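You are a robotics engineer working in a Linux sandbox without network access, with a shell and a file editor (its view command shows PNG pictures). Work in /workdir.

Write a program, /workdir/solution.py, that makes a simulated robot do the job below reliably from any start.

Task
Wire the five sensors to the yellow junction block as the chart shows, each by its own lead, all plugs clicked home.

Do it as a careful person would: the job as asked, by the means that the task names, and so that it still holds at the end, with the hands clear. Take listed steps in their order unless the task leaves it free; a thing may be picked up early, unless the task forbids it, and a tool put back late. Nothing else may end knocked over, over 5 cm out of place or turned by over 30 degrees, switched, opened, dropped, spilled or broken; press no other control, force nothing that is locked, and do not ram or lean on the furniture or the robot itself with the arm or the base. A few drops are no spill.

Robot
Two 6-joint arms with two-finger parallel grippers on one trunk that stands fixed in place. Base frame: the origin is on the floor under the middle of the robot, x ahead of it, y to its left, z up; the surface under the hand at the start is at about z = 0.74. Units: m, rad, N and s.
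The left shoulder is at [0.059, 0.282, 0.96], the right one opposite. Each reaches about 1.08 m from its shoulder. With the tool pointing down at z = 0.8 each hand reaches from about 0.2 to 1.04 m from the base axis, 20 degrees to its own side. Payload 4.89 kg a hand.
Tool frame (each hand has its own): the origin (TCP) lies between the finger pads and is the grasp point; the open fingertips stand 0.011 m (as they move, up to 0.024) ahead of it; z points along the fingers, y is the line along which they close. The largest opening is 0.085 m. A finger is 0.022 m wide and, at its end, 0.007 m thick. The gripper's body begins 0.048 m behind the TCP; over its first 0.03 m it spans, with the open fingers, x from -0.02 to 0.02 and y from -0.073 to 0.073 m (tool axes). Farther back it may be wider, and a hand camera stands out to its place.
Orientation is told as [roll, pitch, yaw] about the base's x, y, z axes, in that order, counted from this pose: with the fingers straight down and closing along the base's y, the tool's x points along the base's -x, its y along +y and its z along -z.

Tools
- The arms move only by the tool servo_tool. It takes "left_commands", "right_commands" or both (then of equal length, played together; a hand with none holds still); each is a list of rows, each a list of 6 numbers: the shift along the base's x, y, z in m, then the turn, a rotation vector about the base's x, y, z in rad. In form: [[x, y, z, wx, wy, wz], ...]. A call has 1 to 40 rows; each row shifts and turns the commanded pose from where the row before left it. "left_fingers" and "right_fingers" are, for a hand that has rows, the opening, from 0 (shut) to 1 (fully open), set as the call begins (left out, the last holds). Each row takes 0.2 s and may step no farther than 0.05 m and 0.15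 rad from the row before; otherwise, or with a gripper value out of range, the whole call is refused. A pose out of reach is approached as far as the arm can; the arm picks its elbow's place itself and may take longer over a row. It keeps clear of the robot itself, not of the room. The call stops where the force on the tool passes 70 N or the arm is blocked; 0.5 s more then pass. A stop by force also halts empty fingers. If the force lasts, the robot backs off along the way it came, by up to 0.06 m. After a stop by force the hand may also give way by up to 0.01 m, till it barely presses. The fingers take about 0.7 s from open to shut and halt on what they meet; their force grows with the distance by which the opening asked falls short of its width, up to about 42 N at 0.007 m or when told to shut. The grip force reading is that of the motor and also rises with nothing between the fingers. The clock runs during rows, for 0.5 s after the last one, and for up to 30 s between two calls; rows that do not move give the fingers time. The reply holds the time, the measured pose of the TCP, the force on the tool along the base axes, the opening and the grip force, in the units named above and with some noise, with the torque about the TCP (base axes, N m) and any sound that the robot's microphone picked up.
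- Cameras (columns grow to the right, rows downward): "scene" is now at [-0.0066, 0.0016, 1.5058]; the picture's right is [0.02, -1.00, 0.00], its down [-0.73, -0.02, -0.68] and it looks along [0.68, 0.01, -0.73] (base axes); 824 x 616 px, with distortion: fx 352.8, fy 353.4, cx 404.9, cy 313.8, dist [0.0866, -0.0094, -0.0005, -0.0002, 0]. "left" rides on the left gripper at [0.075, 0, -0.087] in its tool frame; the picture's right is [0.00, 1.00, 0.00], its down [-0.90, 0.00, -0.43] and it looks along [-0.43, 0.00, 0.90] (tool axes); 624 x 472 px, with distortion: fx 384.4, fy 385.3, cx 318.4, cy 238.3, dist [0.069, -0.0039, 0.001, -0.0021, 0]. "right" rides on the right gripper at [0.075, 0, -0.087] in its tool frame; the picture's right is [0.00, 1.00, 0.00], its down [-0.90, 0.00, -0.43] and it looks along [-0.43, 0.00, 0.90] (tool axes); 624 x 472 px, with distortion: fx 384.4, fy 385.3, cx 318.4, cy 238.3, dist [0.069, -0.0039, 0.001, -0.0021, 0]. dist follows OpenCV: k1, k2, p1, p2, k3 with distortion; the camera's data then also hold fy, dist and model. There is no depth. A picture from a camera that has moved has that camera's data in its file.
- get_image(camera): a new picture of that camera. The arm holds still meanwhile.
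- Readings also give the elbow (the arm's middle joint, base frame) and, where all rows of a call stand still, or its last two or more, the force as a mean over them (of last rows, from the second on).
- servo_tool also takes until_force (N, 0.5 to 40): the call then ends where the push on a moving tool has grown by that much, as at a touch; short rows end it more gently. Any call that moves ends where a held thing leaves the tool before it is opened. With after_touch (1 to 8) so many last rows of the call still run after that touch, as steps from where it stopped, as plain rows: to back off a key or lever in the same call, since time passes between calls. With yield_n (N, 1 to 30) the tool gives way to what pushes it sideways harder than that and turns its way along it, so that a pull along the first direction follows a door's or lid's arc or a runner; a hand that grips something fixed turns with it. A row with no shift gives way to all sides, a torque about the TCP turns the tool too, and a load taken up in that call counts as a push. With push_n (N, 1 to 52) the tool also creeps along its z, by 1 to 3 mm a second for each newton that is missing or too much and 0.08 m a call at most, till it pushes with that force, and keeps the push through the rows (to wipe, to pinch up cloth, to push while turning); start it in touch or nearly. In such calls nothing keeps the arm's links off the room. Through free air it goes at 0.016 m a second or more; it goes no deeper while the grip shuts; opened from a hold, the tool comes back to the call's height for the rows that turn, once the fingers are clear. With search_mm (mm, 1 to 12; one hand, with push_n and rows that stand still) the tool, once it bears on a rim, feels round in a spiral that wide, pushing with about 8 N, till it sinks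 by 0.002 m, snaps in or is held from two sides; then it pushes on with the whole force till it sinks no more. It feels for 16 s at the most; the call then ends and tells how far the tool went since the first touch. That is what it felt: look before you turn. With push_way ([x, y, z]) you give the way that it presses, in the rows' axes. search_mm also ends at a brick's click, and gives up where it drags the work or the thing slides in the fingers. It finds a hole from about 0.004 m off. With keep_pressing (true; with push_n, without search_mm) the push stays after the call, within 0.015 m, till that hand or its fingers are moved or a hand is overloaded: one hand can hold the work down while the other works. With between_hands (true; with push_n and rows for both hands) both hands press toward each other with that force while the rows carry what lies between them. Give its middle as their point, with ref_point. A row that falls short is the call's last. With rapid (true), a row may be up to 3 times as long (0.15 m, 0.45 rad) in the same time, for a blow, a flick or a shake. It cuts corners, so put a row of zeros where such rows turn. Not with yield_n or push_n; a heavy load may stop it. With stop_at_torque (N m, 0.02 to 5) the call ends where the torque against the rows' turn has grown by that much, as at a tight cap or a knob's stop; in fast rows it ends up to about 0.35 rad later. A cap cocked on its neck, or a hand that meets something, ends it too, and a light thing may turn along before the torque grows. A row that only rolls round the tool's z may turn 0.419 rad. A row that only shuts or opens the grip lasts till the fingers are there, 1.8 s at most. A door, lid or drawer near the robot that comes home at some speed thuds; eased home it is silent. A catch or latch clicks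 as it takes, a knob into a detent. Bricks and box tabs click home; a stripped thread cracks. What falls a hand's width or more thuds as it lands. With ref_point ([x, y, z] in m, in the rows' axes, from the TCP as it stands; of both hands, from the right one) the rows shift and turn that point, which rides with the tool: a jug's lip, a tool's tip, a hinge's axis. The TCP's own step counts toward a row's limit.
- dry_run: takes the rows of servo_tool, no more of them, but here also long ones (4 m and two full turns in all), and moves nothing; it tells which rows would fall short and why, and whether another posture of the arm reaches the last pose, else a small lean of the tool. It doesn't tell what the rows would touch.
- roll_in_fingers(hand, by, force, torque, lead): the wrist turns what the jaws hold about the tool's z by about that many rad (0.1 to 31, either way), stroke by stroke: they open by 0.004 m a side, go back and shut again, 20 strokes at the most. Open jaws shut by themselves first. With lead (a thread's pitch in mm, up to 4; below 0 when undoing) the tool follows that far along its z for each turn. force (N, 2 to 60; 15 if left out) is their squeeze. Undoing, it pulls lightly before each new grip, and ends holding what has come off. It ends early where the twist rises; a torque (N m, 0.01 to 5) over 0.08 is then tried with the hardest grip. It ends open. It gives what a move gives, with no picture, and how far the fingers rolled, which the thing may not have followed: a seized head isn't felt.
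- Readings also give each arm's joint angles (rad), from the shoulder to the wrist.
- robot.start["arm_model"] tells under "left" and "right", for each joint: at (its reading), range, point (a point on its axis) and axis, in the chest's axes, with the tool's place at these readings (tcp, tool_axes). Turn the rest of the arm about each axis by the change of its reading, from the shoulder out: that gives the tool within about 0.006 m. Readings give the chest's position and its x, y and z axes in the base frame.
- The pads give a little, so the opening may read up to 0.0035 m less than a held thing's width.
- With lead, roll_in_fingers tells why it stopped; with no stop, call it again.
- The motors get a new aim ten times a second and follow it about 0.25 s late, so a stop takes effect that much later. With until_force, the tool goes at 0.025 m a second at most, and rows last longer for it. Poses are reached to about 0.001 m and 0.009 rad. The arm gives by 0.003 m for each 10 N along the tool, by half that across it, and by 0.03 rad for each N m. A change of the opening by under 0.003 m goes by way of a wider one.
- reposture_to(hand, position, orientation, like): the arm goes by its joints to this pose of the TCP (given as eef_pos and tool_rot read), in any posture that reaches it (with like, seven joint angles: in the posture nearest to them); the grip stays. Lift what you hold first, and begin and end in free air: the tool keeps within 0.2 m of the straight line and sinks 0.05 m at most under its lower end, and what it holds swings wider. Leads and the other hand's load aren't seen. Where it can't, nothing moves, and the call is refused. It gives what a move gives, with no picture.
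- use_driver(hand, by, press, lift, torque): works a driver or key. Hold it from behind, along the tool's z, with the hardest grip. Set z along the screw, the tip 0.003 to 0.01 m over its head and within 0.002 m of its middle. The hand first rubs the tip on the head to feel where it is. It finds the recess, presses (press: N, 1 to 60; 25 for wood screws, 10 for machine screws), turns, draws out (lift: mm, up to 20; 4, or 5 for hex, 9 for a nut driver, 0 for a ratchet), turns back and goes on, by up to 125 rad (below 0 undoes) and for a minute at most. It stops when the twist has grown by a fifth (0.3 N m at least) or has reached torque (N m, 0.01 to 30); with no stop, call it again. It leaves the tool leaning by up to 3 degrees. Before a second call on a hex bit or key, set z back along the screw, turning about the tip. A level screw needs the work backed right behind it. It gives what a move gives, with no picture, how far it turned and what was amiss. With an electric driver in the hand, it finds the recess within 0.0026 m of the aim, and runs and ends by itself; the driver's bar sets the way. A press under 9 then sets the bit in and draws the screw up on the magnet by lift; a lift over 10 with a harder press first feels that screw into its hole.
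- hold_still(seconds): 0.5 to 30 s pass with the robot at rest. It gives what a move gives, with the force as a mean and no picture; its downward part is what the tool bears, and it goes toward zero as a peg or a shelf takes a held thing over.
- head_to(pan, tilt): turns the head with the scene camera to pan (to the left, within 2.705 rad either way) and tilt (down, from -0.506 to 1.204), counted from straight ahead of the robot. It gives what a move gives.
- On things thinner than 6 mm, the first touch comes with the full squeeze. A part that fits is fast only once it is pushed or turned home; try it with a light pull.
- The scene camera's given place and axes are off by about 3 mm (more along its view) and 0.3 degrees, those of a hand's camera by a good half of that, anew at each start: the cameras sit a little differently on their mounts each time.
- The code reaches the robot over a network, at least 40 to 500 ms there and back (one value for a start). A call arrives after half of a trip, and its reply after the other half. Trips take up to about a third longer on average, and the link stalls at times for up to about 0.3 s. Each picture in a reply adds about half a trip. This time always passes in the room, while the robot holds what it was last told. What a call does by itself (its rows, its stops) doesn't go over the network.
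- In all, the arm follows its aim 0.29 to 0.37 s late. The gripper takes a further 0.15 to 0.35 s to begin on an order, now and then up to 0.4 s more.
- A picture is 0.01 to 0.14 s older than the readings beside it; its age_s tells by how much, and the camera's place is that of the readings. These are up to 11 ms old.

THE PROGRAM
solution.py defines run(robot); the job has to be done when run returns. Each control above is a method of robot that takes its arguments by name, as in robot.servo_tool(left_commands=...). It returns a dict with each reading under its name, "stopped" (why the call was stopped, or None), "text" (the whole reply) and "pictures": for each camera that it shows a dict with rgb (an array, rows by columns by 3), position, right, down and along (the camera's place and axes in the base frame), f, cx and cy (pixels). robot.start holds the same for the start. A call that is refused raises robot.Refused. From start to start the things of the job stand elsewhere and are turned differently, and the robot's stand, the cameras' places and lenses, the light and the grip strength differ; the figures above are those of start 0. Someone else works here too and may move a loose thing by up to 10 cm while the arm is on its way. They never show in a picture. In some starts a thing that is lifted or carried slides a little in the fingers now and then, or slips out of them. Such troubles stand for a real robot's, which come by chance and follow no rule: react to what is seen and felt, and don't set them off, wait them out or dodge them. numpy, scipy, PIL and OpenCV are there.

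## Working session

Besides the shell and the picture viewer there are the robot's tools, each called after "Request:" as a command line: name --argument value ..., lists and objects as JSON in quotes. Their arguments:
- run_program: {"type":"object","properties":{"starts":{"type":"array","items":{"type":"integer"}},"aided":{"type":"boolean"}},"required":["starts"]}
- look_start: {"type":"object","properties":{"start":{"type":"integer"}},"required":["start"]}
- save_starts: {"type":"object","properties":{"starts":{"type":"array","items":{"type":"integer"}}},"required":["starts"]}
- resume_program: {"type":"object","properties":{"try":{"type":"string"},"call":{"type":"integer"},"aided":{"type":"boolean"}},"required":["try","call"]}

Start 0 reads:
time: 0.0
left_eef_pos: [0.627, 0.2809, 1.0659]
left_tool_rot: [0.0, 0.0, 0.0]
left_wrist_force: [-0.1, 0.3, -0.2]
left_wrist_torque: [0.0, 0.02, 0.01]
left_width: 0.0851
left_finger_force: 0.1
left_joint angles: [0.009, 0.195, 0.0, 1.553, 1.749, 1.571, 0.009]
left_elbow: [0.1395, 0.4119, 1.3766]
right_eef_pos: [0.5327, -0.1742, 1.0085]
right_tool_rot: [0.0, 0.0, 0.0]
right_wrist_force: [-0.2, 0.1, 0.1]
right_wrist_torque: [0.04, -0.02, 0.0]
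right_width: 0.0852
right_finger_force: 0.0
right_joint angles: [0.225, 0.11, 0.0, 1.805, 1.915, 1.571, 0.225]
right_elbow: [0.1045, -0.4026, 1.3834]
chest position: [0.0001, -0.0, 0.96]
chest axes: [[1.0, 0.0, 0.0], [0.0, 1.0, 0.0], [0.0, 0.0, 1.0]]
head pan, tilt: [0.021, 0.826]
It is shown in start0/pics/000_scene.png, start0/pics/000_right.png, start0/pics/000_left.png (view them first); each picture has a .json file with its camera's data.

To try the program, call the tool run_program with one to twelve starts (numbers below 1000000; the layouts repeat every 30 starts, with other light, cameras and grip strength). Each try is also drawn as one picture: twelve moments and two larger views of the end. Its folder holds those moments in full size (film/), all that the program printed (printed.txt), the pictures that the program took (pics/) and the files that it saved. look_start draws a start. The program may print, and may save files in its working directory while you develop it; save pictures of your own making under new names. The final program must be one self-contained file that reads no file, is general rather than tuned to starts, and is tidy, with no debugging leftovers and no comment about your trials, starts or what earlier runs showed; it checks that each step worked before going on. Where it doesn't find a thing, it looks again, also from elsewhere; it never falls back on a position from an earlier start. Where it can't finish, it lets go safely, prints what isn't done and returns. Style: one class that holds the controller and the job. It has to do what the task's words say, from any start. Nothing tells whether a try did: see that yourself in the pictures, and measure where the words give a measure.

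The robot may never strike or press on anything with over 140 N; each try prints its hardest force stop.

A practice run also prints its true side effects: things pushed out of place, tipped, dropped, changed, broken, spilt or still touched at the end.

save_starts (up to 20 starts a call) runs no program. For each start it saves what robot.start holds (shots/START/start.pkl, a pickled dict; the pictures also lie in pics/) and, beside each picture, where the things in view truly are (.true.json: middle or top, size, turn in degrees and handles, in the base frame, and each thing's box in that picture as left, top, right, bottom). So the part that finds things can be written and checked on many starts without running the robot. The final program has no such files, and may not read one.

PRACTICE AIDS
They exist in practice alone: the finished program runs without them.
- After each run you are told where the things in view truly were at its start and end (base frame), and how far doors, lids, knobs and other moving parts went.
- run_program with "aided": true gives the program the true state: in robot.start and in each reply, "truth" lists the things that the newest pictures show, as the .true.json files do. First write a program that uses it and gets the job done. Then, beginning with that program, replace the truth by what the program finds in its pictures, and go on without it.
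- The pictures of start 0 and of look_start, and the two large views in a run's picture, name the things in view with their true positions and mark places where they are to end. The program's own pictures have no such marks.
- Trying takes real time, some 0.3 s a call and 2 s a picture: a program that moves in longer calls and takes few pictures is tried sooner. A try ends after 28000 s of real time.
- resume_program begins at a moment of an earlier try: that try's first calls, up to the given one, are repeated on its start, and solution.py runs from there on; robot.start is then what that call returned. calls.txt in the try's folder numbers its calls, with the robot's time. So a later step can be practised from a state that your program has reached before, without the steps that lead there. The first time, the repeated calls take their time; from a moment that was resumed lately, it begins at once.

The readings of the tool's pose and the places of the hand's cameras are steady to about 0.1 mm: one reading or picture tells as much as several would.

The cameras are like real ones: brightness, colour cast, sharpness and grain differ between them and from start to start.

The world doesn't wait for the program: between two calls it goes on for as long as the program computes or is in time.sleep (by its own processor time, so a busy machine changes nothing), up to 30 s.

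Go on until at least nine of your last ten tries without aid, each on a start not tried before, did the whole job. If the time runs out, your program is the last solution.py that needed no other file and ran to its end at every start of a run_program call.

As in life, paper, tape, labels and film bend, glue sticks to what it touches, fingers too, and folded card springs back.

```bash
cd /workdir; ls -laR . | head -50; cat start0/pics/*.json; nproc; free -g; python3 -V; pip list 2>/dev/null
```

```text
.:
total 16
drwxr-xr-x  4 agent agent 4096 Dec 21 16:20 .
drwxr-xr-x 22 root  root  4096 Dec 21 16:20 ..
drwxr-xr-x  2 agent agent 4096 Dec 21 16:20 pics
drwxr-xr-x  3 agent agent 4096 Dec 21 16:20 start0

./pics:
total 8
drwxr-xr-x 2 agent agent 4096 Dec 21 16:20 .
drwxr-xr-x 4 agent agent 4096 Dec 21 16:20 ..

./start0:
total 12
drwxr-xr-x 3 agent agent 4096 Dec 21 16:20 .
drwxr-xr-x 4 agent agent 4096 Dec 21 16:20 ..
drwxr-xr-x 2 agent agent 4096 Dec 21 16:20 pics

./start0/pics:
total 1276
drwxr-xr-x 2 agent agent   4096 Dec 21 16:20 .
drwxr-xr-x 3 agent agent   4096 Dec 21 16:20 ..
-rw-r--r-- 1 agent agent    263 Jan  1  1970 000_left.json
-rw-r--r-- 1 agent agent 348873 Jan  1  1970 000_left.png
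-rw-r--r-- 1 agent agent    274 Jan  1  1970 000_right.json
-rw-r--r-- 1 agent agent 334069 Jan  1  1970 000_right.png
-rw-r--r-- 1 agent agent    278 Jan  1  1970 000_scene.json
-rw-r--r-- 1 agent agent 594243 Jan  1  1970 000_scene.png
{"position": [0.552, 0.2806, 1.1537], "right": [-0.0012, 1.0, 0.0], "down": [0.9029, 0.001, 0.43], "along": [0.43, 0.0004, -0.9029], "f": 384.4, "cx": 318.4, "cy": 238.3, "fy": 385.3, "dist": [0.069, -0.0039, 0.001, -0.0021, 0], "model": "radial", "age_s": 0.025}{"position": [0.4572, -0.1738, 1.0958], "right": [-0.0007, 1.0, -0.0001], "down": [0.9029, 0.0007, 0.4299], "along": [0.4299, 0.0003, -0.9029], "f": 384.4, "cx": 318.4, "cy": 238.3, "fy": 385.3, "dist": [0.069, -0.0039, 0.001, -0.0021, 0], "model": "radial", "age_s": 0.043}{"position": [-0.0066, 0.0016, 1.5058], "right": [0.0208, -0.9998, 0.0], "down": [-0.7345, -0.0153, -0.6785], "along": [0.6783, 0.0141, -0.7346], "f": 352.8, "cx": 404.9, "cy": 313.8, "fy": 353.4, "dist": [0.0866, -0.0094, -0.0005, -0.0002, 0], "model": "radial", "age_s": 0.05}2
               total        used        free      shared  buff/cache   available
Mem:               3           0           3           0           0           3
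Swap:              0           0           0
Python 3.13.15
```

View /workdir/start0/pics/000_scene.png

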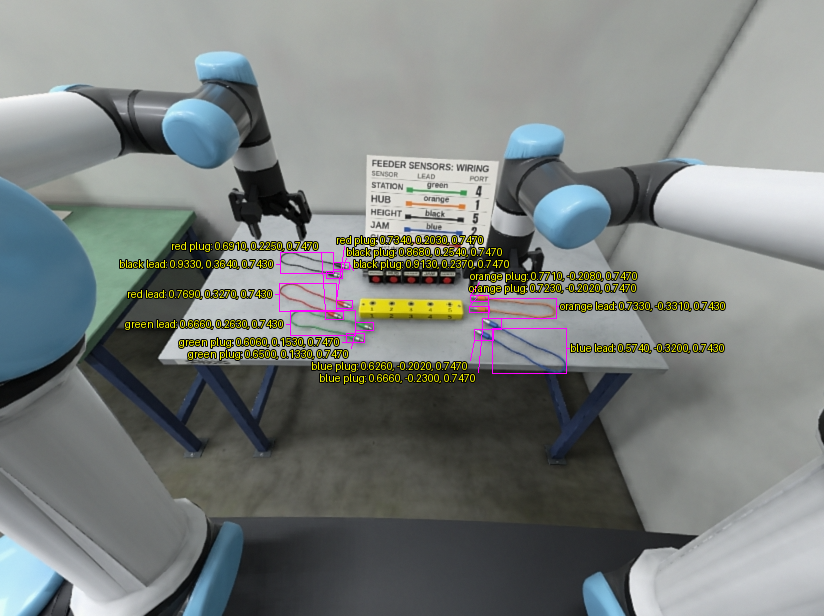

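View /workdir/start0/pics/000_right.png

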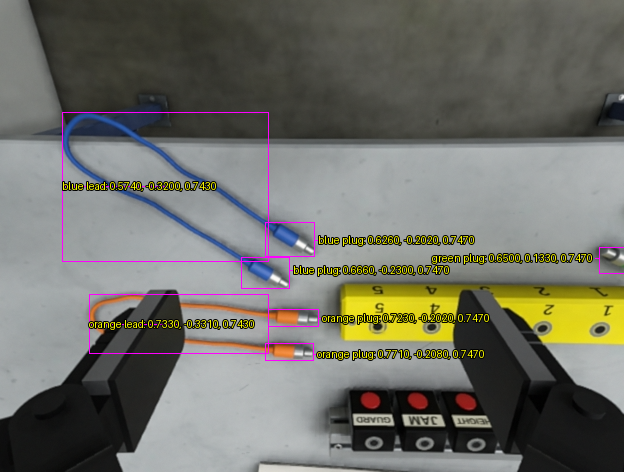

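View /workdir/start0/pics/000_left.png

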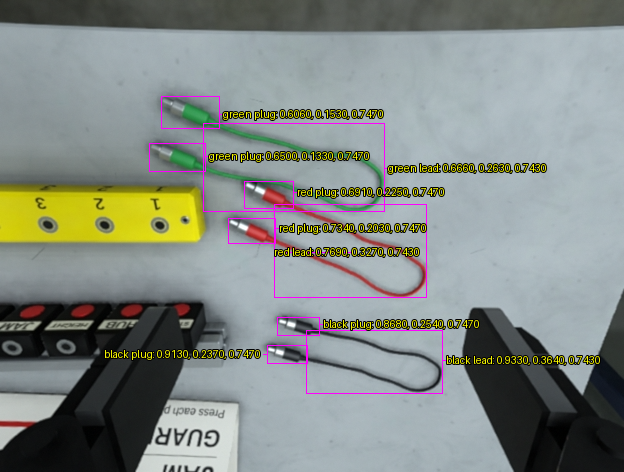

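Request:
save_starts --starts '[0,1,2,3,4,5,6,7,8,9,10,11,12,13,14,15,16,17,18,19]'

```text
shots/0: start.pkl, pics/000_scene.true.json, pics/000_right.true.json, pics/000_left.true.json
shots/1: start.pkl, pics/000_scene.true.json, pics/000_right.true.json, pics/000_left.true.json
shots/2: start.pkl, pics/000_scene.true.json, pics/000_right.true.json, pics/000_left.true.json
shots/3: start.pkl, pics/000_scene.true.json, pics/000_right.true.json, pics/000_left.true.json
shots/4: start.pkl, pics/000_scene.true.json, pics/000_right.true.json, pics/000_left.true.json
shots/5: start.pkl, pics/000_scene.true.json, pics/000_right.true.json, pics/000_left.true.json
shots/6: start.pkl, pics/000_scene.true.json, pics/000_right.true.json, pics/000_left.true.json
shots/7: start.pkl, pics/000_scene.true.json, pics/000_right.true.json, pics/000_left.true.json
shots/8: start.pkl, pics/000_scene.true.json, pics/000_right.true.json, pics/000_left.true.json
shots/9: start.pkl, pics/000_scene.true.json, pics/000_right.true.json, pics/000_left.true.json
shots/10: start.pkl, pics/000_scene.true.json, pics/000_right.true.json, pics/000_left.true.json
shots/11: start.pkl, pics/000_scene.true.json, pics/000_right.true.json, pics/000_left.true.json
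shots/12: start.pkl, pics/000_scene.true.json, pics/000_right.true.json, pics/000_left.true.json
shots/13: start.pkl, pics/000_scene.true.json, pics/000_right.true.json, pics/000_left.true.json
shots/14: start.pkl, pics/000_scene.true.json, pics/000_right.true.json, pics/000_left.true.json
shots/15: start.pkl, pics/000_scene.true.json, pics/000_right.true.json, pics/000_left.true.json
shots/16: start.pkl, pics/000_scene.true.json, pics/000_right.true.json, pics/000_left.true.json
shots/17: start.pkl, pics/000_scene.true.json, pics/000_right.true.json, pics/000_left.true.json
shots/18: start.pkl, pics/000_scene.true.json, pics/000_right.true.json, pics/000_left.true.json
shots/19: start.pkl, pics/000_scene.true.json, pics/000_right.true.json, pics/000_left.true.json
```

Request:
save_starts --starts '[20,21,22,23,24,25,26,27,28,29,30,31,32,33,60,61]'

```text
shots/20: start.pkl, pics/000_scene.true.json, pics/000_right.true.json, pics/000_left.true.json
shots/21: start.pkl, pics/000_scene.true.json, pics/000_right.true.json, pics/000_left.true.json
shots/22: start.pkl, pics/000_scene.true.json, pics/000_right.true.json, pics/000_left.true.json
shots/23: start.pkl, pics/000_scene.true.json, pics/000_right.true.json, pics/000_left.true.json
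shots/24: start.pkl, pics/000_scene.true.json, pics/000_right.true.json, pics/000_left.true.json
shots/25: start.pkl, pics/000_scene.true.json, pics/000_right.true.json, pics/000_left.true.json
shots/26: start.pkl, pics/000_scene.true.json, pics/000_right.true.json, pics/000_left.true.json
shots/27: start.pkl, pics/000_scene.true.json, pics/000_right.true.json, pics/000_left.true.json
shots/28: start.pkl, pics/000_scene.true.json, pics/000_right.true.json, pics/000_left.true.json
shots/29: start.pkl, pics/000_scene.true.json, pics/000_right.true.json, pics/000_left.true.json
shots/30: start.pkl, pics/000_scene.true.json, pics/000_right.true.json, pics/000_left.true.json
shots/31: start.pkl, pics/000_scene.true.json, pics/000_right.true.json, pics/000_left.true.json
shots/32: start.pkl, pics/000_scene.true.json, pics/000_right.true.json, pics/000_left.true.json
shots/33: start.pkl, pics/000_scene.true.json, pics/000_right.true.json, pics/000_left.true.json
shots/60: start.pkl, pics/000_scene.true.json, pics/000_right.true.json, pics/000_left.true.json
shots/61: start.pkl, pics/000_scene.true.json, pics/000_right.true.json, pics/000_left.true.json
```

```bash
cd /workdir; cat shots/0/pics/000_scene.true.json; echo; python3 -c "
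import pickle
s=pickle.load(open('shots/0/start.pkl','rb'))
for k,v in s.items():
    if k=='pictures':
        for c,p in v.items(): print(c,{a:(b if a!='rgb' else b.shape) for a,b in p.items()})
    else: print(k,':',v)
"
mkdir -p v; python3 -c "
import cv2,numpy as np
ims=[]
for s in range(12):
    im=cv2.imread(f'shots/{s}/pics/000_scene.png')[110:410,180:660]
    cv2.putText(im,str(s),(5,20),0,0.7,(0,0,255),2)
    ims.append(im)
cv2.imwrite('v/a.png',np.vstack([np.hstack(ims[i:i+3]) for i in range(0,12,3)]))
"
```

```text
{"time_s": 0.0, "things": [{"name": "green lead", "centre": [0.666, 0.263, 0.743], "corners": [[0.616, 0.176, 0.747], [0.66, 0.157, 0.747], [0.706, 0.335, 0.742], [0.668, 0.346, 0.742]], "top_z": 0.747, "box": [290, 310, 355, 335]}, {"name": "green plug", "centre": [0.606, 0.153, 0.747], "size": [0.015, 0.015, 0.055], "yaw": 155.0, "tilt": 90, "foot_top_z": [0.74, 0.755], "box": [346, 333, 364, 342]}, {"name": "green plug", "centre": [0.65, 0.133, 0.747], "size": [0.015, 0.015, 0.055], "yaw": -24.0, "tilt": 90, "foot_top_z": [0.74, 0.755], "box": [355, 322, 373, 330]}, {"name": "orange lead", "centre": [0.733, -0.331, 0.743], "corners": [[0.709, -0.413, 0.742], [0.743, -0.416, 0.742], [0.768, -0.233, 0.747], [0.72, -0.228, 0.747]], "top_z": 0.747, "box": [488, 298, 556, 318]}, {"name": "orange plug", "centre": [0.723, -0.202, 0.747], "size": [0.015, 0.015, 0.055], "yaw": -6.0, "tilt": 90, "foot_top_z": [0.74, 0.755], "box": [469, 306, 489, 312]}, {"name": "orange plug", "centre": [0.771, -0.208, 0.747], "size": [0.015, 0.015, 0.055], "yaw": -6.0, "tilt": 90, "foot_top_z": [0.74, 0.755], "box": [470, 295, 488, 301]}, {"name": "black lead", "centre": [0.933, 0.364, 0.743], "corners": [[0.876, 0.278, 0.747], [0.922, 0.261, 0.747], [0.981, 0.431, 0.742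], [0.945, 0.447, 0.742]], "top_z": 0.747, "box": [280, 252, 333, 273]}, {"name": "black plug", "centre": [0.868, 0.254, 0.747], "size": [0.015, 0.015, 0.055], "yaw": 160.0, "tilt": 90, "foot_top_z": [0.74, 0.755], "box": [326, 271, 342, 278]}, {"name": "black plug", "centre": [0.913, 0.237, 0.747], "size": [0.015, 0.015, 0.055], "yaw": -20.0, "tilt": 90, "foot_top_z": [0.74, 0.755], "box": [333, 262, 349, 269]}, {"name": "blue lead", "centre": [0.574, -0.32, 0.743], "corners": [[0.512, -0.377, 0.742], [0.542, -0.399, 0.742], [0.651, -0.251, 0.747], [0.612, -0.223, 0.747]], "top_z": 0.747, "box": [492, 328, 566, 373]}, {"name": "blue plug", "centre": [0.626, -0.202, 0.747], "size": [0.015, 0.015, 0.055], "yaw": -35.0, "tilt": 90, "foot_top_z": [0.74, 0.755], "box": [474, 329, 493, 340]}, {"name": "blue plug", "centre": [0.666, -0.23, 0.747], "size": [0.015, 0.015, 0.055], "yaw": -34.0, "tilt": 90, "foot_top_z": [0.74, 0.755], "box": [482, 318, 501, 329]}, {"name": "red lead", "centre": [0.769, 0.327, 0.743], "corners": [[0.702, 0.247, 0.747], [0.745, 0.226, 0.747], [0.822, 0.392, 0.742], [0.79, 0.408, 0.742]], "top_z": 0.747, "box": [279, 283, 336, 311]}, {"name": "red plug", "centre": [0.691, 0.225, 0.747], "size": [0.015, 0.015, 0.055], "yaw": 153.0, "tilt": 90, "foot_top_z": [0.74, 0.755], "box": [325, 311, 343, 319]}, {"name": "red plug", "centre": [0.734, 0.203, 0.747], "size": [0.015, 0.015, 0.055], "yaw": -27.0, "tilt": 90, "foot_top_z": [0.74, 0.755], "box": [336, 300, 352, 308]}]}
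stopped : None
text : time: 0.0
left_eef_pos: [0.627, 0.2809, 1.0659]
left_tool_rot: [0.0, 0.0, 0.0]
left_wrist_force: [-0.1, 0.3, -0.2]
left_wrist_torque: [0.0, 0.02, 0.01]
left_width: 0.0851
left_finger_force: 0.1
left_joint angles: [0.009, 0.195, 0.0, 1.553, 1.749, 1.571, 0.009]
left_elbow: [0.1395, 0.4119, 1.3766]
right_eef_pos: [0.5327, -0.1742, 1.0085]
right_tool_rot: [0.0, 0.0, 0.0]
right_wrist_force: [-0.2, 0.1, 0.1]
right_wrist_torque: [0.04, -0.02, 0.0]
right_width: 0.0852
right_finger_force: 0.0
right_joint angles: [0.225, 0.11, 0.0, 1.805, 1.915, 1.571, 0.225]
right_elbow: [0.1045, -0.4026, 1.3834]
chest position: [0.0001, -0.0, 0.96]
chest axes: [[1.0, 0.0, 0.0], [0.0, 1.0, 0.0], [0.0, 0.0, 1.0]]
head pan, tilt: [0.021, 0.826]
time : 0.0
left_eef_pos : [0.627, 0.2809, 1.0659]
left_tool_rot : [0.0, 0.0, 0.0]
left_wrist_force : [-0.1, 0.3, -0.2]
left_wrist_torque : [0.0, 0.02, 0.01]
left_width : 0.0851
left_finger_force : 0.1
left_joint angles : [0.009, 0.195, 0.0, 1.553, 1.749, 1.571, 0.009]
left_elbow : [0.1395, 0.4119, 1.3766]
right_eef_pos : [0.5327, -0.1742, 1.0085]
right_tool_rot : [0.0, 0.0, 0.0]
right_wrist_force : [-0.2, 0.1, 0.1]
right_wrist_torque : [0.04, -0.02, 0.0]
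right_width : 0.0852
right_finger_force : 0.0
right_joint angles : [0.225, 0.11, 0.0, 1.805, 1.915, 1.571, 0.225]
right_elbow : [0.1045, -0.4026, 1.3834]
chest position : [0.0001, -0.0, 0.96]
chest axes : [[1.0, 0.0, 0.0], [0.0, 1.0, 0.0], [0.0, 0.0, 1.0]]
head pan, tilt : [0.021, 0.826]
scene {'position': array([-0.0066,  0.0016,  1.5058]), 'right': array([ 0.0208, -0.9998,  0.    ]), 'down': array([-0.7345, -0.0153, -0.6785]), 'along': array([ 0.6783,  0.0141, -0.7346]), 'f': 352.8, 'cx': 404.9, 'cy': 313.8, 'fy': 353.4, 'dist': array([ 0.0866, -0.0094, -0.0005, -0.0002,  0.    ]), 'model': 'radial', 'age_s': 0.05, 'rgb': (616, 824, 3)}
right {'position': array([ 0.4572, -0.1738,  1.0958]), 'right': array([-7.e-04,  1.e+00, -1.e-04]), 'down': array([9.029e-01, 7.000e-04, 4.299e-01]), 'along': array([ 4.299e-01,  3.000e-04, -9.029e-01]), 'f': 384.4, 'cx': 318.4, 'cy': 238.3, 'fy': 385.3, 'dist': array([ 0.069 , -0.0039,  0.001 , -0.0021,  0.    ]), 'model': 'radial', 'age_s': 0.043, 'rgb': (472, 624, 3)}
left {'position': array([0.552 , 0.2806, 1.1537]), 'right': array([-0.0012,  1.    ,  0.    ]), 'down': array([0.9029, 0.001 , 0.43  ]), 'along': array([ 4.300e-01,  4.000e-04, -9.029e-01]), 'f': 384.4, 'cx': 318.4, 'cy': 238.3, 'fy': 385.3, 'dist': array([ 0.069 , -0.0039,  0.001 , -0.0021,  0.    ]), 'model': 'radial', 'age_s': 0.025, 'rgb': (472, 624, 3)}
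arm_model : {'left': {'at': [0.00838, 0.19478, 0.0, 1.55299, 1.74812, 1.57045, 0.00873], 'range': [[-2.96706, 2.96706], [-1.65806, 1.95477], [0.0, 0.0], [0.03491, 2.86234], [-1.15192, 4.76475], [-2.96706, 2.96706], [-3.05433, 3.05433]], 'point': [[0.06, 0.42, 0.0], [0.0588, 0.282, 0.0], [0.0588, 0.282, 0.0], [0.1422, 0.4123, 0.417], [0.5281, 0.4091, 0.3479], [0.527, 0.2821, 0.3479], [0.627, 0.2812, 0.248]], 'axis': [[0.0, 0.0, -1.0], [0.0084, 1.0, 0.0], [0.0, 0.0, 0.0], [0.0084, 1.0, 0.0], [-0.0084, -1.0, 0.0], [1.0, -0.0084, 0.0003], [-0.0003, 0.0003, 1.0]], 'slides': [False, False, False, False, False, False, False], 'tcp': [0.6271, 0.2811, 0.1059], 'tool_axes': [[-1.0, -0.0003, -0.0003], [-0.0003, 1.0, -0.0003], [0.0003, -0.0003, -1.0]]}, 'right': {'at': [0.22532, 0.10996, 0.0, 1.80432, 1.91428, 1.5708, 0.22515], 'range': [[-2.96706, 2.96706], [-1.65806, 1.95477], [0.0, 0.0], [0.03491, 2.86234], [-1.15192, 4.76475], [-2.96706, 2.96706], [-3.05433, 3.05433]], 'point': [[0.06, -0.42, 0.0], [0.0292, -0.2855, 0.0], [0.0292, -0.2855, 0.0], [0.1039, -0.4028, 0.4224], [0.4637, -0.3203, 0.2904], [0.4353, -0.1965, 0.2904], [0.5328, -0.1742, 0.1904]], 'axis': [[0.0, 0.0, 1.0], [-0.2233, 0.9747, 0.0], [0.0, 0.0, 0.0], [-0.2233, 0.9747, 0.0], [0.2233, -0.9747, 0.0], [-0.9747, -0.2233, 0.0], [0.0, 0.0, -1.0]], 'slides': [False, False, False, False, False, False, False], 'tcp': [0.5328, -0.1742, 0.0484], 'tool_axes': [[-1.0, 0.0, 0.0], [0.0, 1.0, 0.0], [0.0, 0.0, -1.0]]}}
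```

View /workdir/v/a.png

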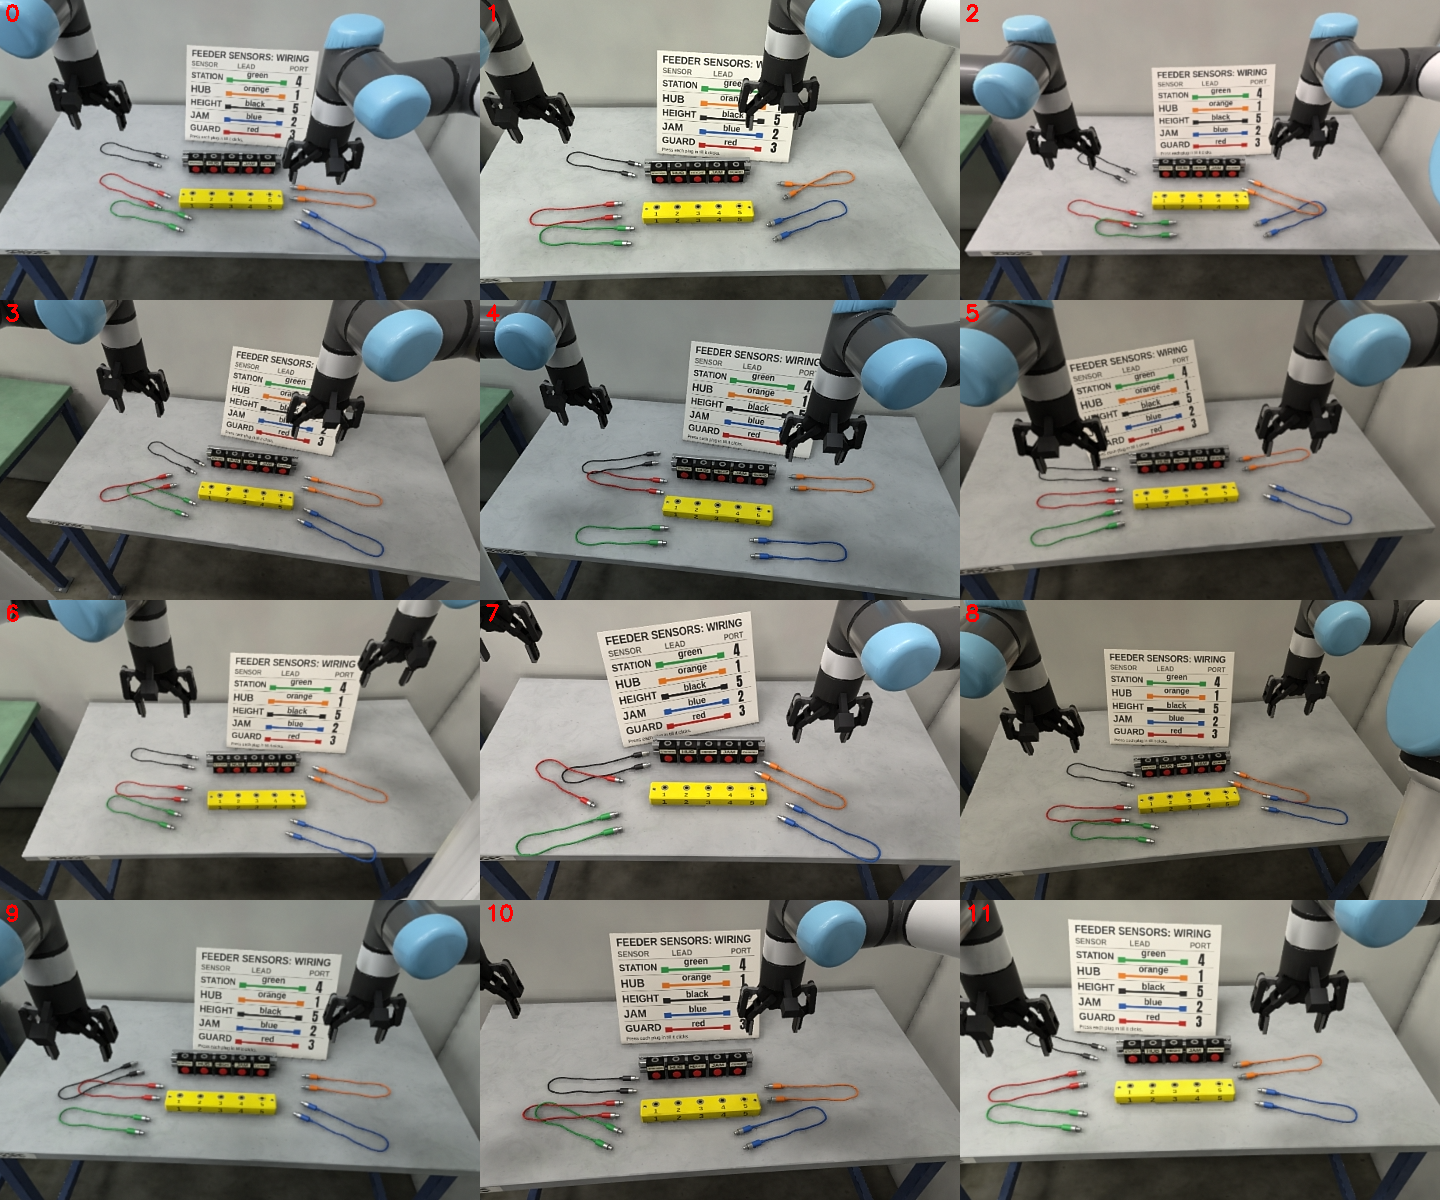

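```bash
cd /workdir; python3 -c "
import cv2,numpy as np
for name,L in (('a',range(12,24)),('b',[24,25,26,27,28,29,30,31,32,33,60,61])):
  ims=[]
  for s in L:
    im=cv2.imread(f'shots/{s}/pics/000_scene.png')[110:410,180:660]
    cv2.putText(im,str(s),(5,20),0,0.7,(0,0,255),2)
    ims.append(im)
  cv2.imwrite(f'v/{name}.png',np.vstack([np.hstack(ims[i:i+3]) for i in range(0,12,3)]))
"
```

```text
(no output)
```

View /workdir/v/a.png

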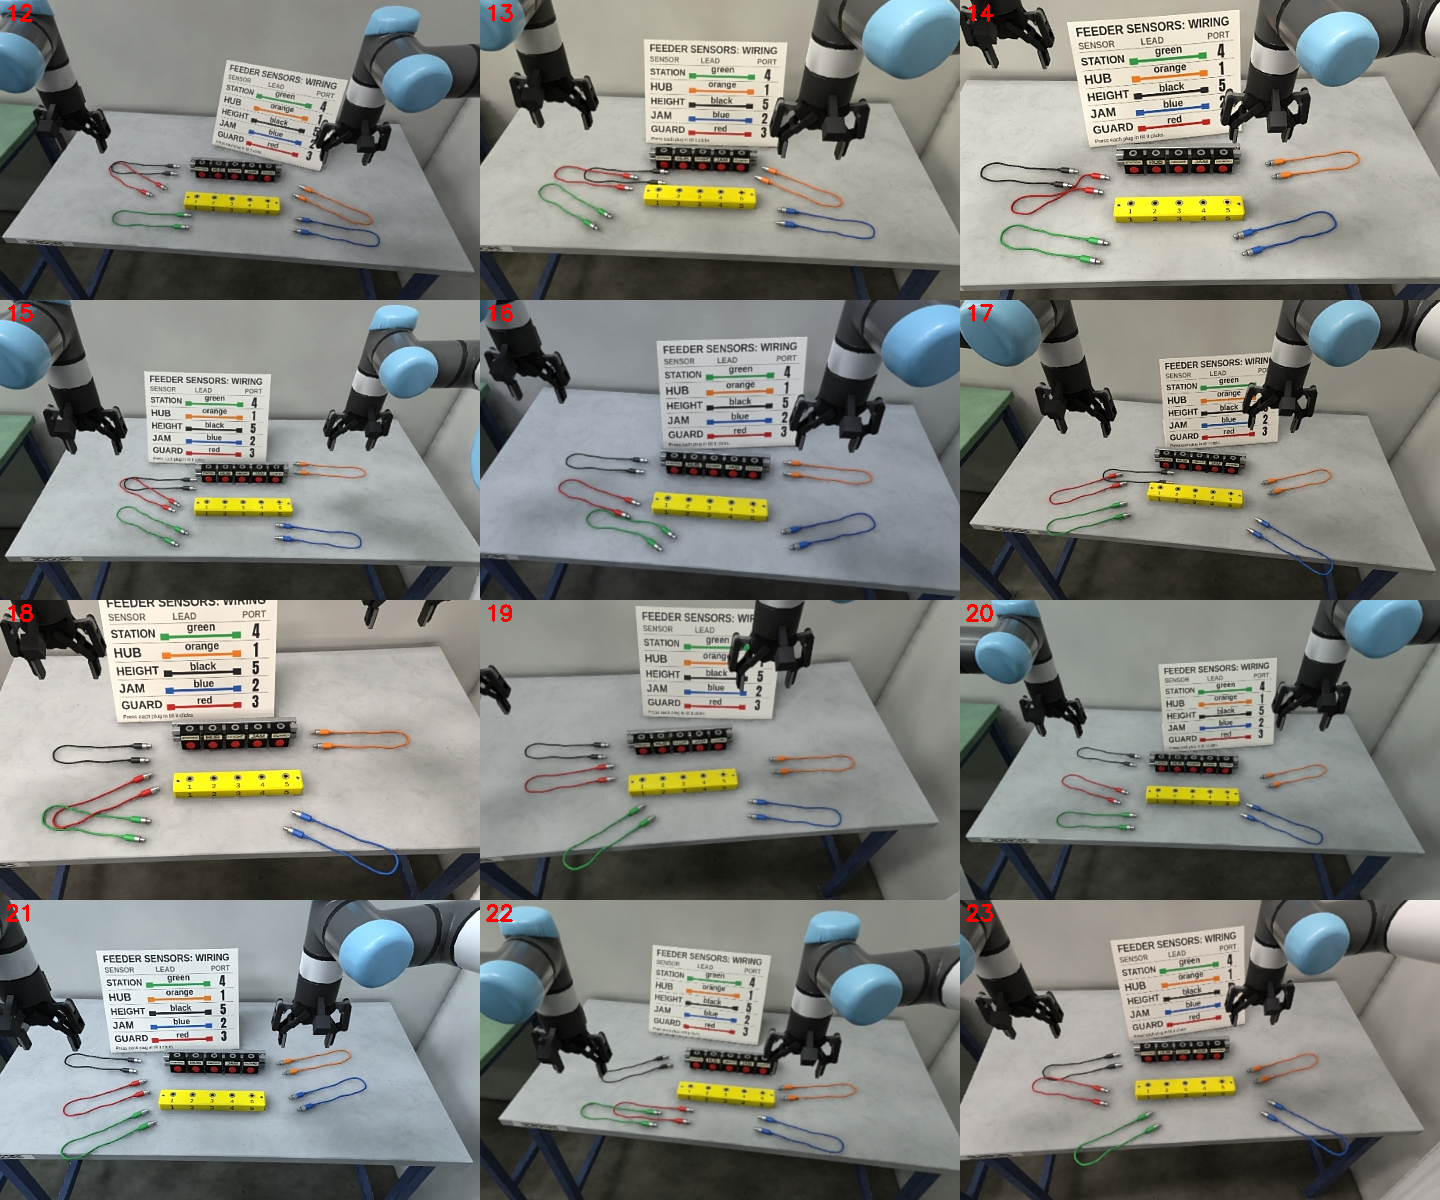

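View /workdir/v/b.png

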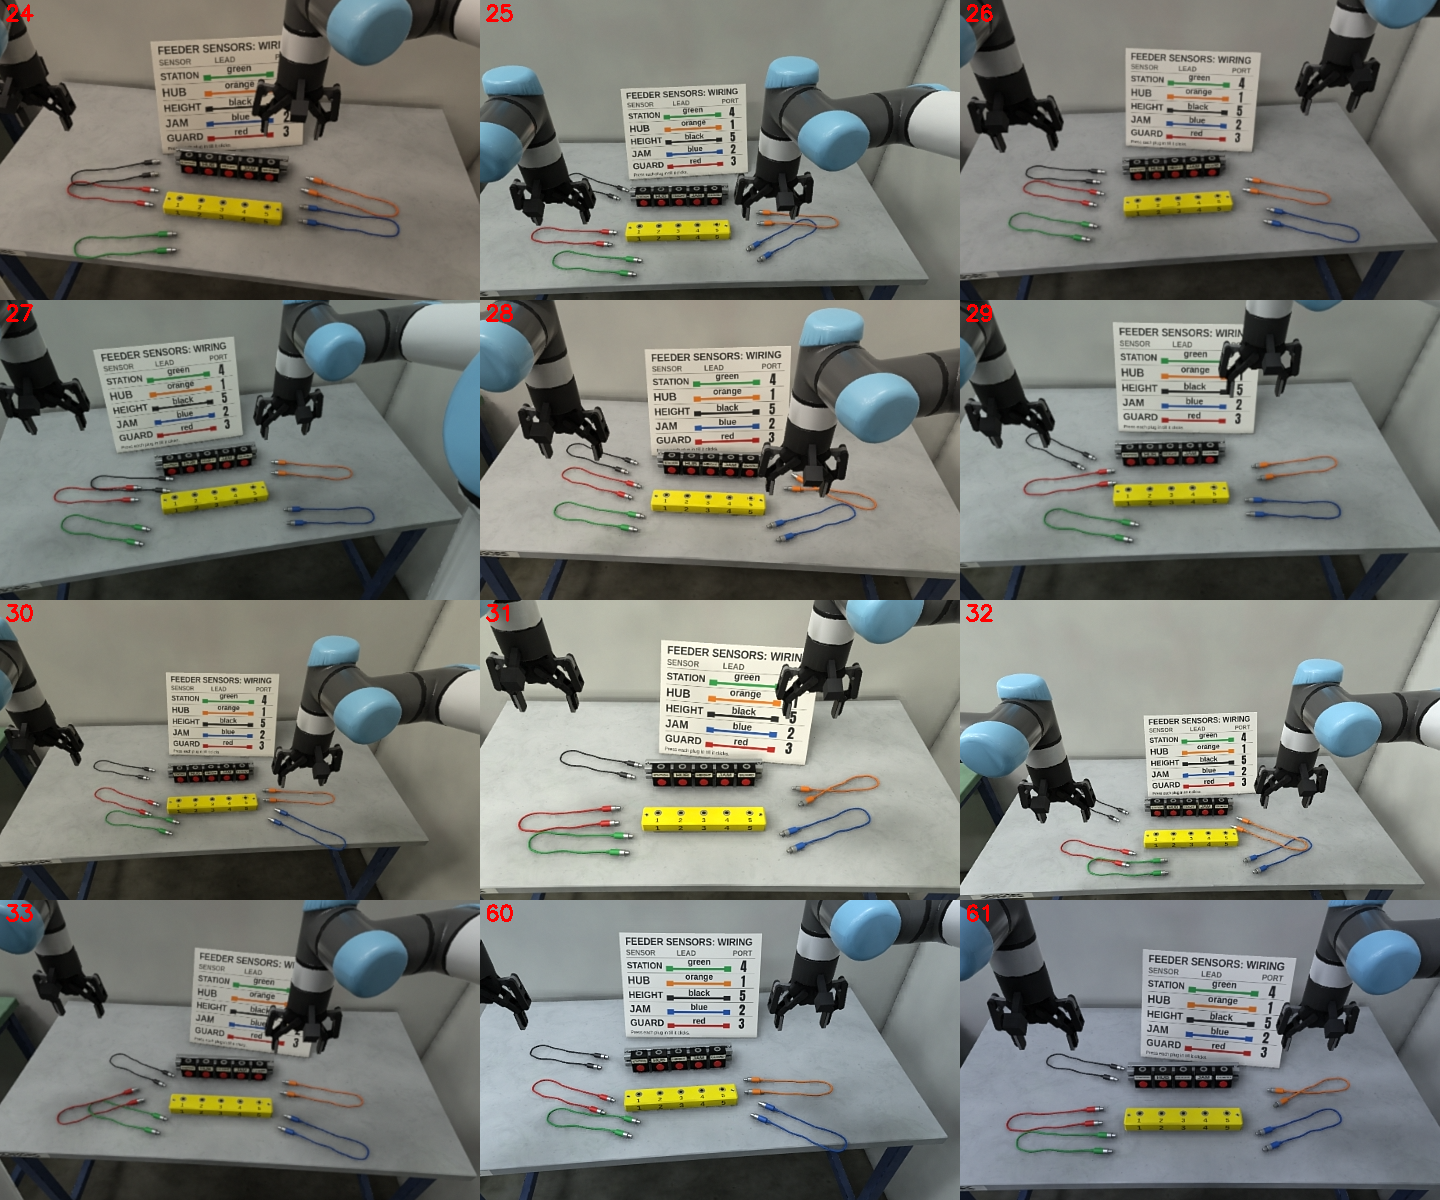

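```bash
mkdir -p /workdir/dev; cd /workdir; cat > dev/base.py <<'EOF'
import numpy as np, cv2, time, pickle
from scipy.spatial.transform import Rotation as Rot
R0=np.diag([-1.,1,-1])
def unit(v):
    v=np.asarray(v,float); return v/np.linalg.norm(v)
class B:
    def __init__(s,robot):
        s.r=robot; s.last=robot.start; s.n=0
    def pose(s,h):
        return np.array(s.last[h+'_eef_pos']), Rot.from_euler('xyz',s.last[h+'_tool_rot']).as_matrix()@R0
    def show(s,h,tag=''):
        l=s.last
        print(tag,'t',l['time'],'p',l[h+'_eef_pos'],'rot',l[h+'_tool_rot'],'F',l[h+'_wrist_force'],'T',l[h+'_wrist_torque'],'w',l[h+'_width'],l[h+'_finger_force'],'stop',l['stopped'],'q',l[h+'_joint angles'])
    def servo(s,h,rows,fingers=None,**kw):
        kw[h+'_commands']=[[float(x) for x in r] for r in rows]
        if fingers is not None: kw[h+'_fingers']=fingers
        t=time.time()
        s.last=s.r.servo_tool(**kw)
        extra=[x for x in s.last['text'].split('\n') if not x.startswith(('left_','right_','chest','head','time'))]
        print('   call',len(rows),'rows real %.1f'%(time.time()-t),extra,list(s.last['pictures']))
        return s.last
    def move(s,h,p,R=None,step=0.04,ang=0.12,fingers=None,hold=0,**kw):
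        p0,Ra=s.pose(h)
        if R is None: R=Ra
        d=np.asarray(p)-p0; w=Rot.from_matrix(R@Ra.T).as_rotvec()
        n=int(max(1,np.ceil(np.linalg.norm(d)/step),np.ceil(np.linalg.norm(w)/ang)))
        rows=[np.r_[d,w]/n]*n+[np.zeros(6)]*hold
        for i in range(0,len(rows),40):
            s.servo(h,rows[i:i+40],fingers,**kw)
        s.show(h)
    def img(s,c):
        t=time.time()
        r=s.r.get_image(camera=c)
        print('   img real %.1f'%(time.time()-t), list(r.keys())[:3])
        return r['pictures'][c]
def tool(z,x):
    z=unit(z); x=unit(np.asarray(x,float)-z*np.dot(x,z)); return np.c_[x,np.cross(z,x),z]
EOF
cat dev/base.py > solution.py; cat >> solution.py <<'EOF'
def run(robot):
    b=B(robot)
    print(robot.start.get('truth'))
    Rd=Rot.from_euler('y',0.445).as_matrix()@R0   # camera straight down
    def cam_at(h,c,R):
        b.move(h,np.array(c)-R@np.array([0.075,0,-0.087]),R)
        b.img(h)
    b.move('right',[0.5,-0.45,1.05])
    cam_at('left',[0.62,0.15,0.885],Rd)
    cam_at('left',[0.72,0.03,0.915],Rd)
    cam_at('left',[0.84,0.03,0.95],Rd)
    cam_at('left',[0.75,0.0,0.95],R0)
    cam_at('left',[0.78,0.0,1.1],Rd)
    R=tool([0,1,-0.7],[0,0,1])
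    b.move('right',[0.62,0.08,0.9],R) if False else None
    b.img('scene')
    b.move('left',[0.6,0.4,1.05],R0)
    b.move('right',[0.7,-0.2,0.95],R0)
    R=tool([0,-1,-1.0],[0,0,1])
    print(robot.dry_run(right_commands=[[0,0,-0.1,*Rot.from_matrix(R@R0.T).as_rotvec()]])['text'])
    b.img('scene')
EOF
```

```text
(no output)
```

Request:
run_program --starts '[0]' --aided true

```text
start 0: the program ran to its end; ended at 17 s after 16 calls; force stops 3, the hardest at 110 N; side effects: none; picture: runs/003_start0/film.png
truly, at the start (base frame, m): green lead middle [0.666, 0.263, 0.743]; green plug middle [0.606, 0.153, 0.747], turned 155.0 degrees; green plug middle [0.65, 0.133, 0.747], turned -24.0 degrees; orange lead middle [0.733, -0.331, 0.743]; orange plug middle [0.723, -0.202, 0.747], turned -6.0 degrees; orange plug middle [0.771, -0.208, 0.747], turned -6.0 degrees; black lead middle [0.933, 0.364, 0.743]; black plug middle [0.868, 0.254, 0.747], turned 160.0 degrees; black plug middle [0.913, 0.237, 0.747], turned -20.0 degrees; blue lead middle [0.574, -0.32, 0.743]; blue plug middle [0.626, -0.202, 0.747], turned -35.0 degrees; blue plug middle [0.666, -0.23, 0.747], turned -34.0 degrees; red lead middle [0.769, 0.327, 0.743]; red plug middle [0.691, 0.225, 0.747], turned 153.0 degrees; red plug middle [0.734, 0.203, 0.747], turned -27.0 degrees
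truly, at the end (base frame, m): green lead middle [0.666, 0.263, 0.743]; green plug middle [0.606, 0.153, 0.747], turned 155.0 degrees; green plug middle [0.65, 0.133, 0.747], turned -24.0 degrees; orange lead middle [0.733, -0.331, 0.743]; orange plug middle [0.723, -0.202, 0.747], turned -6.0 degrees; orange plug middle [0.771, -0.208, 0.747], turned -6.0 degrees; black lead middle [0.933, 0.364, 0.743]; black plug middle [0.868, 0.254, 0.747], turned 160.0 degrees; black plug middle [0.913, 0.237, 0.747], turned -20.0 degrees; blue lead middle [0.574, -0.32, 0.743]; blue plug middle [0.626, -0.202, 0.747], turned -35.0 degrees; blue plug middle [0.666, -0.23, 0.747], turned -34.0 degrees; red lead middle [0.769, 0.327, 0.743]; red plug middle [0.691, 0.225, 0.747], turned 153.0 degrees; red plug middle [0.734, 0.203, 0.747], turned -27.0 degrees; wiring chart middle [1.081, -0.053, 0.873], turned -95.0 degrees
2.793]", 'stops so far: 2, the hardest at 110 N', 'stopped in row 3 (left hand): the force on the tool passed its limit at 110 N (the readings are from after the stop); the commanded pose is now the measured one'] []
 t 7.6 p [0.6807, 0.1043, 0.7859] rot [0.024, 0.562, -0.068] F [-4.8, -4.3, 2.3] T [-0.11, 0.14, -0.25] w 0.0854 0.9 stop stopped in row 3 (left hand): the force on the tool passed its limit at 110 N (the readings are from after the stop); the commanded pose is now the measured one q [0.251, 1.0, 0.0, 0.949, 1.393, 1.497, 0.155]
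   img real 1.1 ['stopped', 'text', 'taken']
   call 5 rows real 1.1 ["left joints allow a turn about the tool's z of: [3.142, -2.793]", 'stops so far: 3, the hardest at 110 N', 'stopped in row 3 (left hand): the force on the tool passed its limit at 78 N (the readings are from after the stop); the commanded pose is now the measured one'] []
 t 8.7 p [0.6824, 0.0972, 0.7886] rot [0.04, 0.534, -0.091] F [-5.7, 1.7, 1.3] T [0.0, 0.05, -0.2] w 0.0829 0.1 stop stopped in row 3 (left hand): the force on the tool passed its limit at 78 N (the readings are from after the stop); the commanded pose is now the measured one q [0.269, 0.998, 0.0, 0.944, 1.41, 1.52, 0.154]
   img real 1.1 ['stopped', 'text', 'taken']
   call 7 rows real 1.3 ['left hand out of reach, approached as far as the arm can: row 5 (row 5: joint 3 at its end (1 is at the shoulder); short by 0.038 m and 0.017 rad)', "left joints allow a turn about the tool's z of: [3.316, -2.793]", 'stops so far: 3, the hardest at 110 N'] []
 t 10.5 p [0.7557, 0.0408, 0.9022] rot [0.019, 0.462, -0.016] F [-0.4, 0.1, 0.4] T [0.0, -0.01, -0.01] w 0.0829 0.0 stop None q [0.297, 1.309, 0.0, 0.023, 0.88, 1.466, 0.251]
   img real 1.2 ['stopped', 'text', 'taken']
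   img real 1.8 ['stopped', 'text', 'taken']
   call 11 rows real 2.0 ["left joints allow a turn about the tool's z of: [2.793, -3.142]", 'stops so far: 3, the hardest at 110 N'] []
 t 13.8 p [0.5965, 0.401, 1.0503] rot [-0.004, 0.0, -0.002] F [-0.1, -0.1, -0.8] T [-0.03, -0.02, 0.02] w 0.0829 0.1 stop None q [-0.218, 0.091, 0.0, 1.712, 1.803, 1.567, -0.22]
   call 9 rows real 1.8 ["right joints allow a turn about the tool's z of: [2.793, -3.142]", 'stops so far: 3, the hardest at 110 N'] []
 t 17.1 p [0.6989, -0.1999, 0.953] rot [0.0, 0.0, 0.0] F [0.5, 0.2, 0.2] T [0.01, -0.02, 0.03] w 0.0852 0.0 stop None q [0.133, 0.482, 0.0, 1.459, 1.941, 1.571, 0.133]
every row is in reach
   img real 1.5 ['stopped', 'text', 'taken']
```

```bash
cd /workdir/runs/003_start0; ls . pics film; cat calls.txt | cut -c1-200; head -c 3500 printed.txt | tail -c 1800
```

```text
.:
calls.txt
film
film.png
pics
printed.txt
solution.py

film:
00_0s.png
01_0s.png
02_7s.png
03_7s.png
04_11s.png
05_11s.png
06_17s.png
07_17s.png
08_17s.png
09_17s.png
10_17s.png
11_17s.png

pics:
000_left.json
000_left.png
000_right.json
000_right.png
000_scene.json
000_scene.png
003_left.json
003_left.png
006_left.json
006_left.png
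008_left.json
008_left.png
010_left.json
010_left.png
012_left.json
012_left.png
013_scene.json
013_scene.png
018_scene.json
018_scene.png
1 2.4 s servo_tool
2 4.8 s servo_tool
3 4.9 s get_image
4 6.5 s servo_tool
5 6.5 s get_image
6 7.6 s servo_tool
7 7.7 s get_image
8 8.7 s servo_tool
9 8.8 s get_image
10 10.5 s servo_tool
11 10.6 s get_image
12 10.6 s get_image
13 13.8 s servo_tool
14 17.1 s servo_tool
15 17.2 s dry_run
16 17.2 s get_image
p_z': [0.74, 0.755]}, {'name': 'blue plug', 'centre': [0.666, -0.23, 0.747], 'size': [0.015, 0.015, 0.055], 'yaw': -34.0, 'tilt': 90, 'foot_top_z': [0.74, 0.755]}, {'name': 'red lead', 'centre': [0.769, 0.327, 0.743], 'corners': [[0.702, 0.247, 0.747], [0.745, 0.226, 0.747], [0.822, 0.392, 0.742], [0.79, 0.408, 0.742]], 'top_z': 0.747}, {'name': 'red plug', 'centre': [0.691, 0.225, 0.747], 'size': [0.015, 0.015, 0.055], 'yaw': 153.0, 'tilt': 90, 'foot_top_z': [0.74, 0.755]}, {'name': 'red plug', 'centre': [0.734, 0.203, 0.747], 'size': [0.015, 0.015, 0.055], 'yaw': -27.0, 'tilt': 90, 'foot_top_z': [0.74, 0.755]}]
   call 8 rows real 1.0 ["right joints allow a turn about the tool's z of: [3.316, -2.618]"] []
 t 2.4 p [0.4992, -0.4494, 1.0488] rot [0.003, -0.002, 0.0] F [-0.3, 0.0, 0.3] T [0.01, 0.01, -0.03] w 0.0852 0.1 stop None q [-0.379, -0.148, 0.0, 1.95, 1.801, 1.567, -0.379]
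   call 9 rows real 1.2 ["left joints allow a turn about the tool's z of: [3.142, -2.793]"] []
 t 4.8 p [0.6494, 0.1524, 0.7736] rot [-0.002, 0.447, -0.004] F [0.5, -0.2, -0.2] T [0.02, -0.03, 0.03] w 0.0851 0.0 stop None q [0.187, 0.826, 0.0, 1.323, 1.709, 1.491, 0.166]
   img real 1.2 ['stopped', 'text', 'taken']
   call 5 rows real 1.0 ["left joints allow a turn about the tool's z of: [3.142, -2.793]", 'stops so far: 1, the hardest at 75 N', 'stopped in row 4 (left hand): the force on the tool passed its limit at 75 N (the readings are from after the stop); the commanded pose is now the measured one'] []
 t 6.5 p [0.6762, 0.1084, 0.7824] rot [0.026, 0.506, -0.028] F [-4.8, 2.3, 0.7] T [-0.03, 0.02, -0.19] w 0.0854 0.1 stop stopped in row 4 (left hand): the force on the tool passed its limit at 75 N (the readings are from after the stop); the commanded pose is now the measured one q [0.244, 0
```

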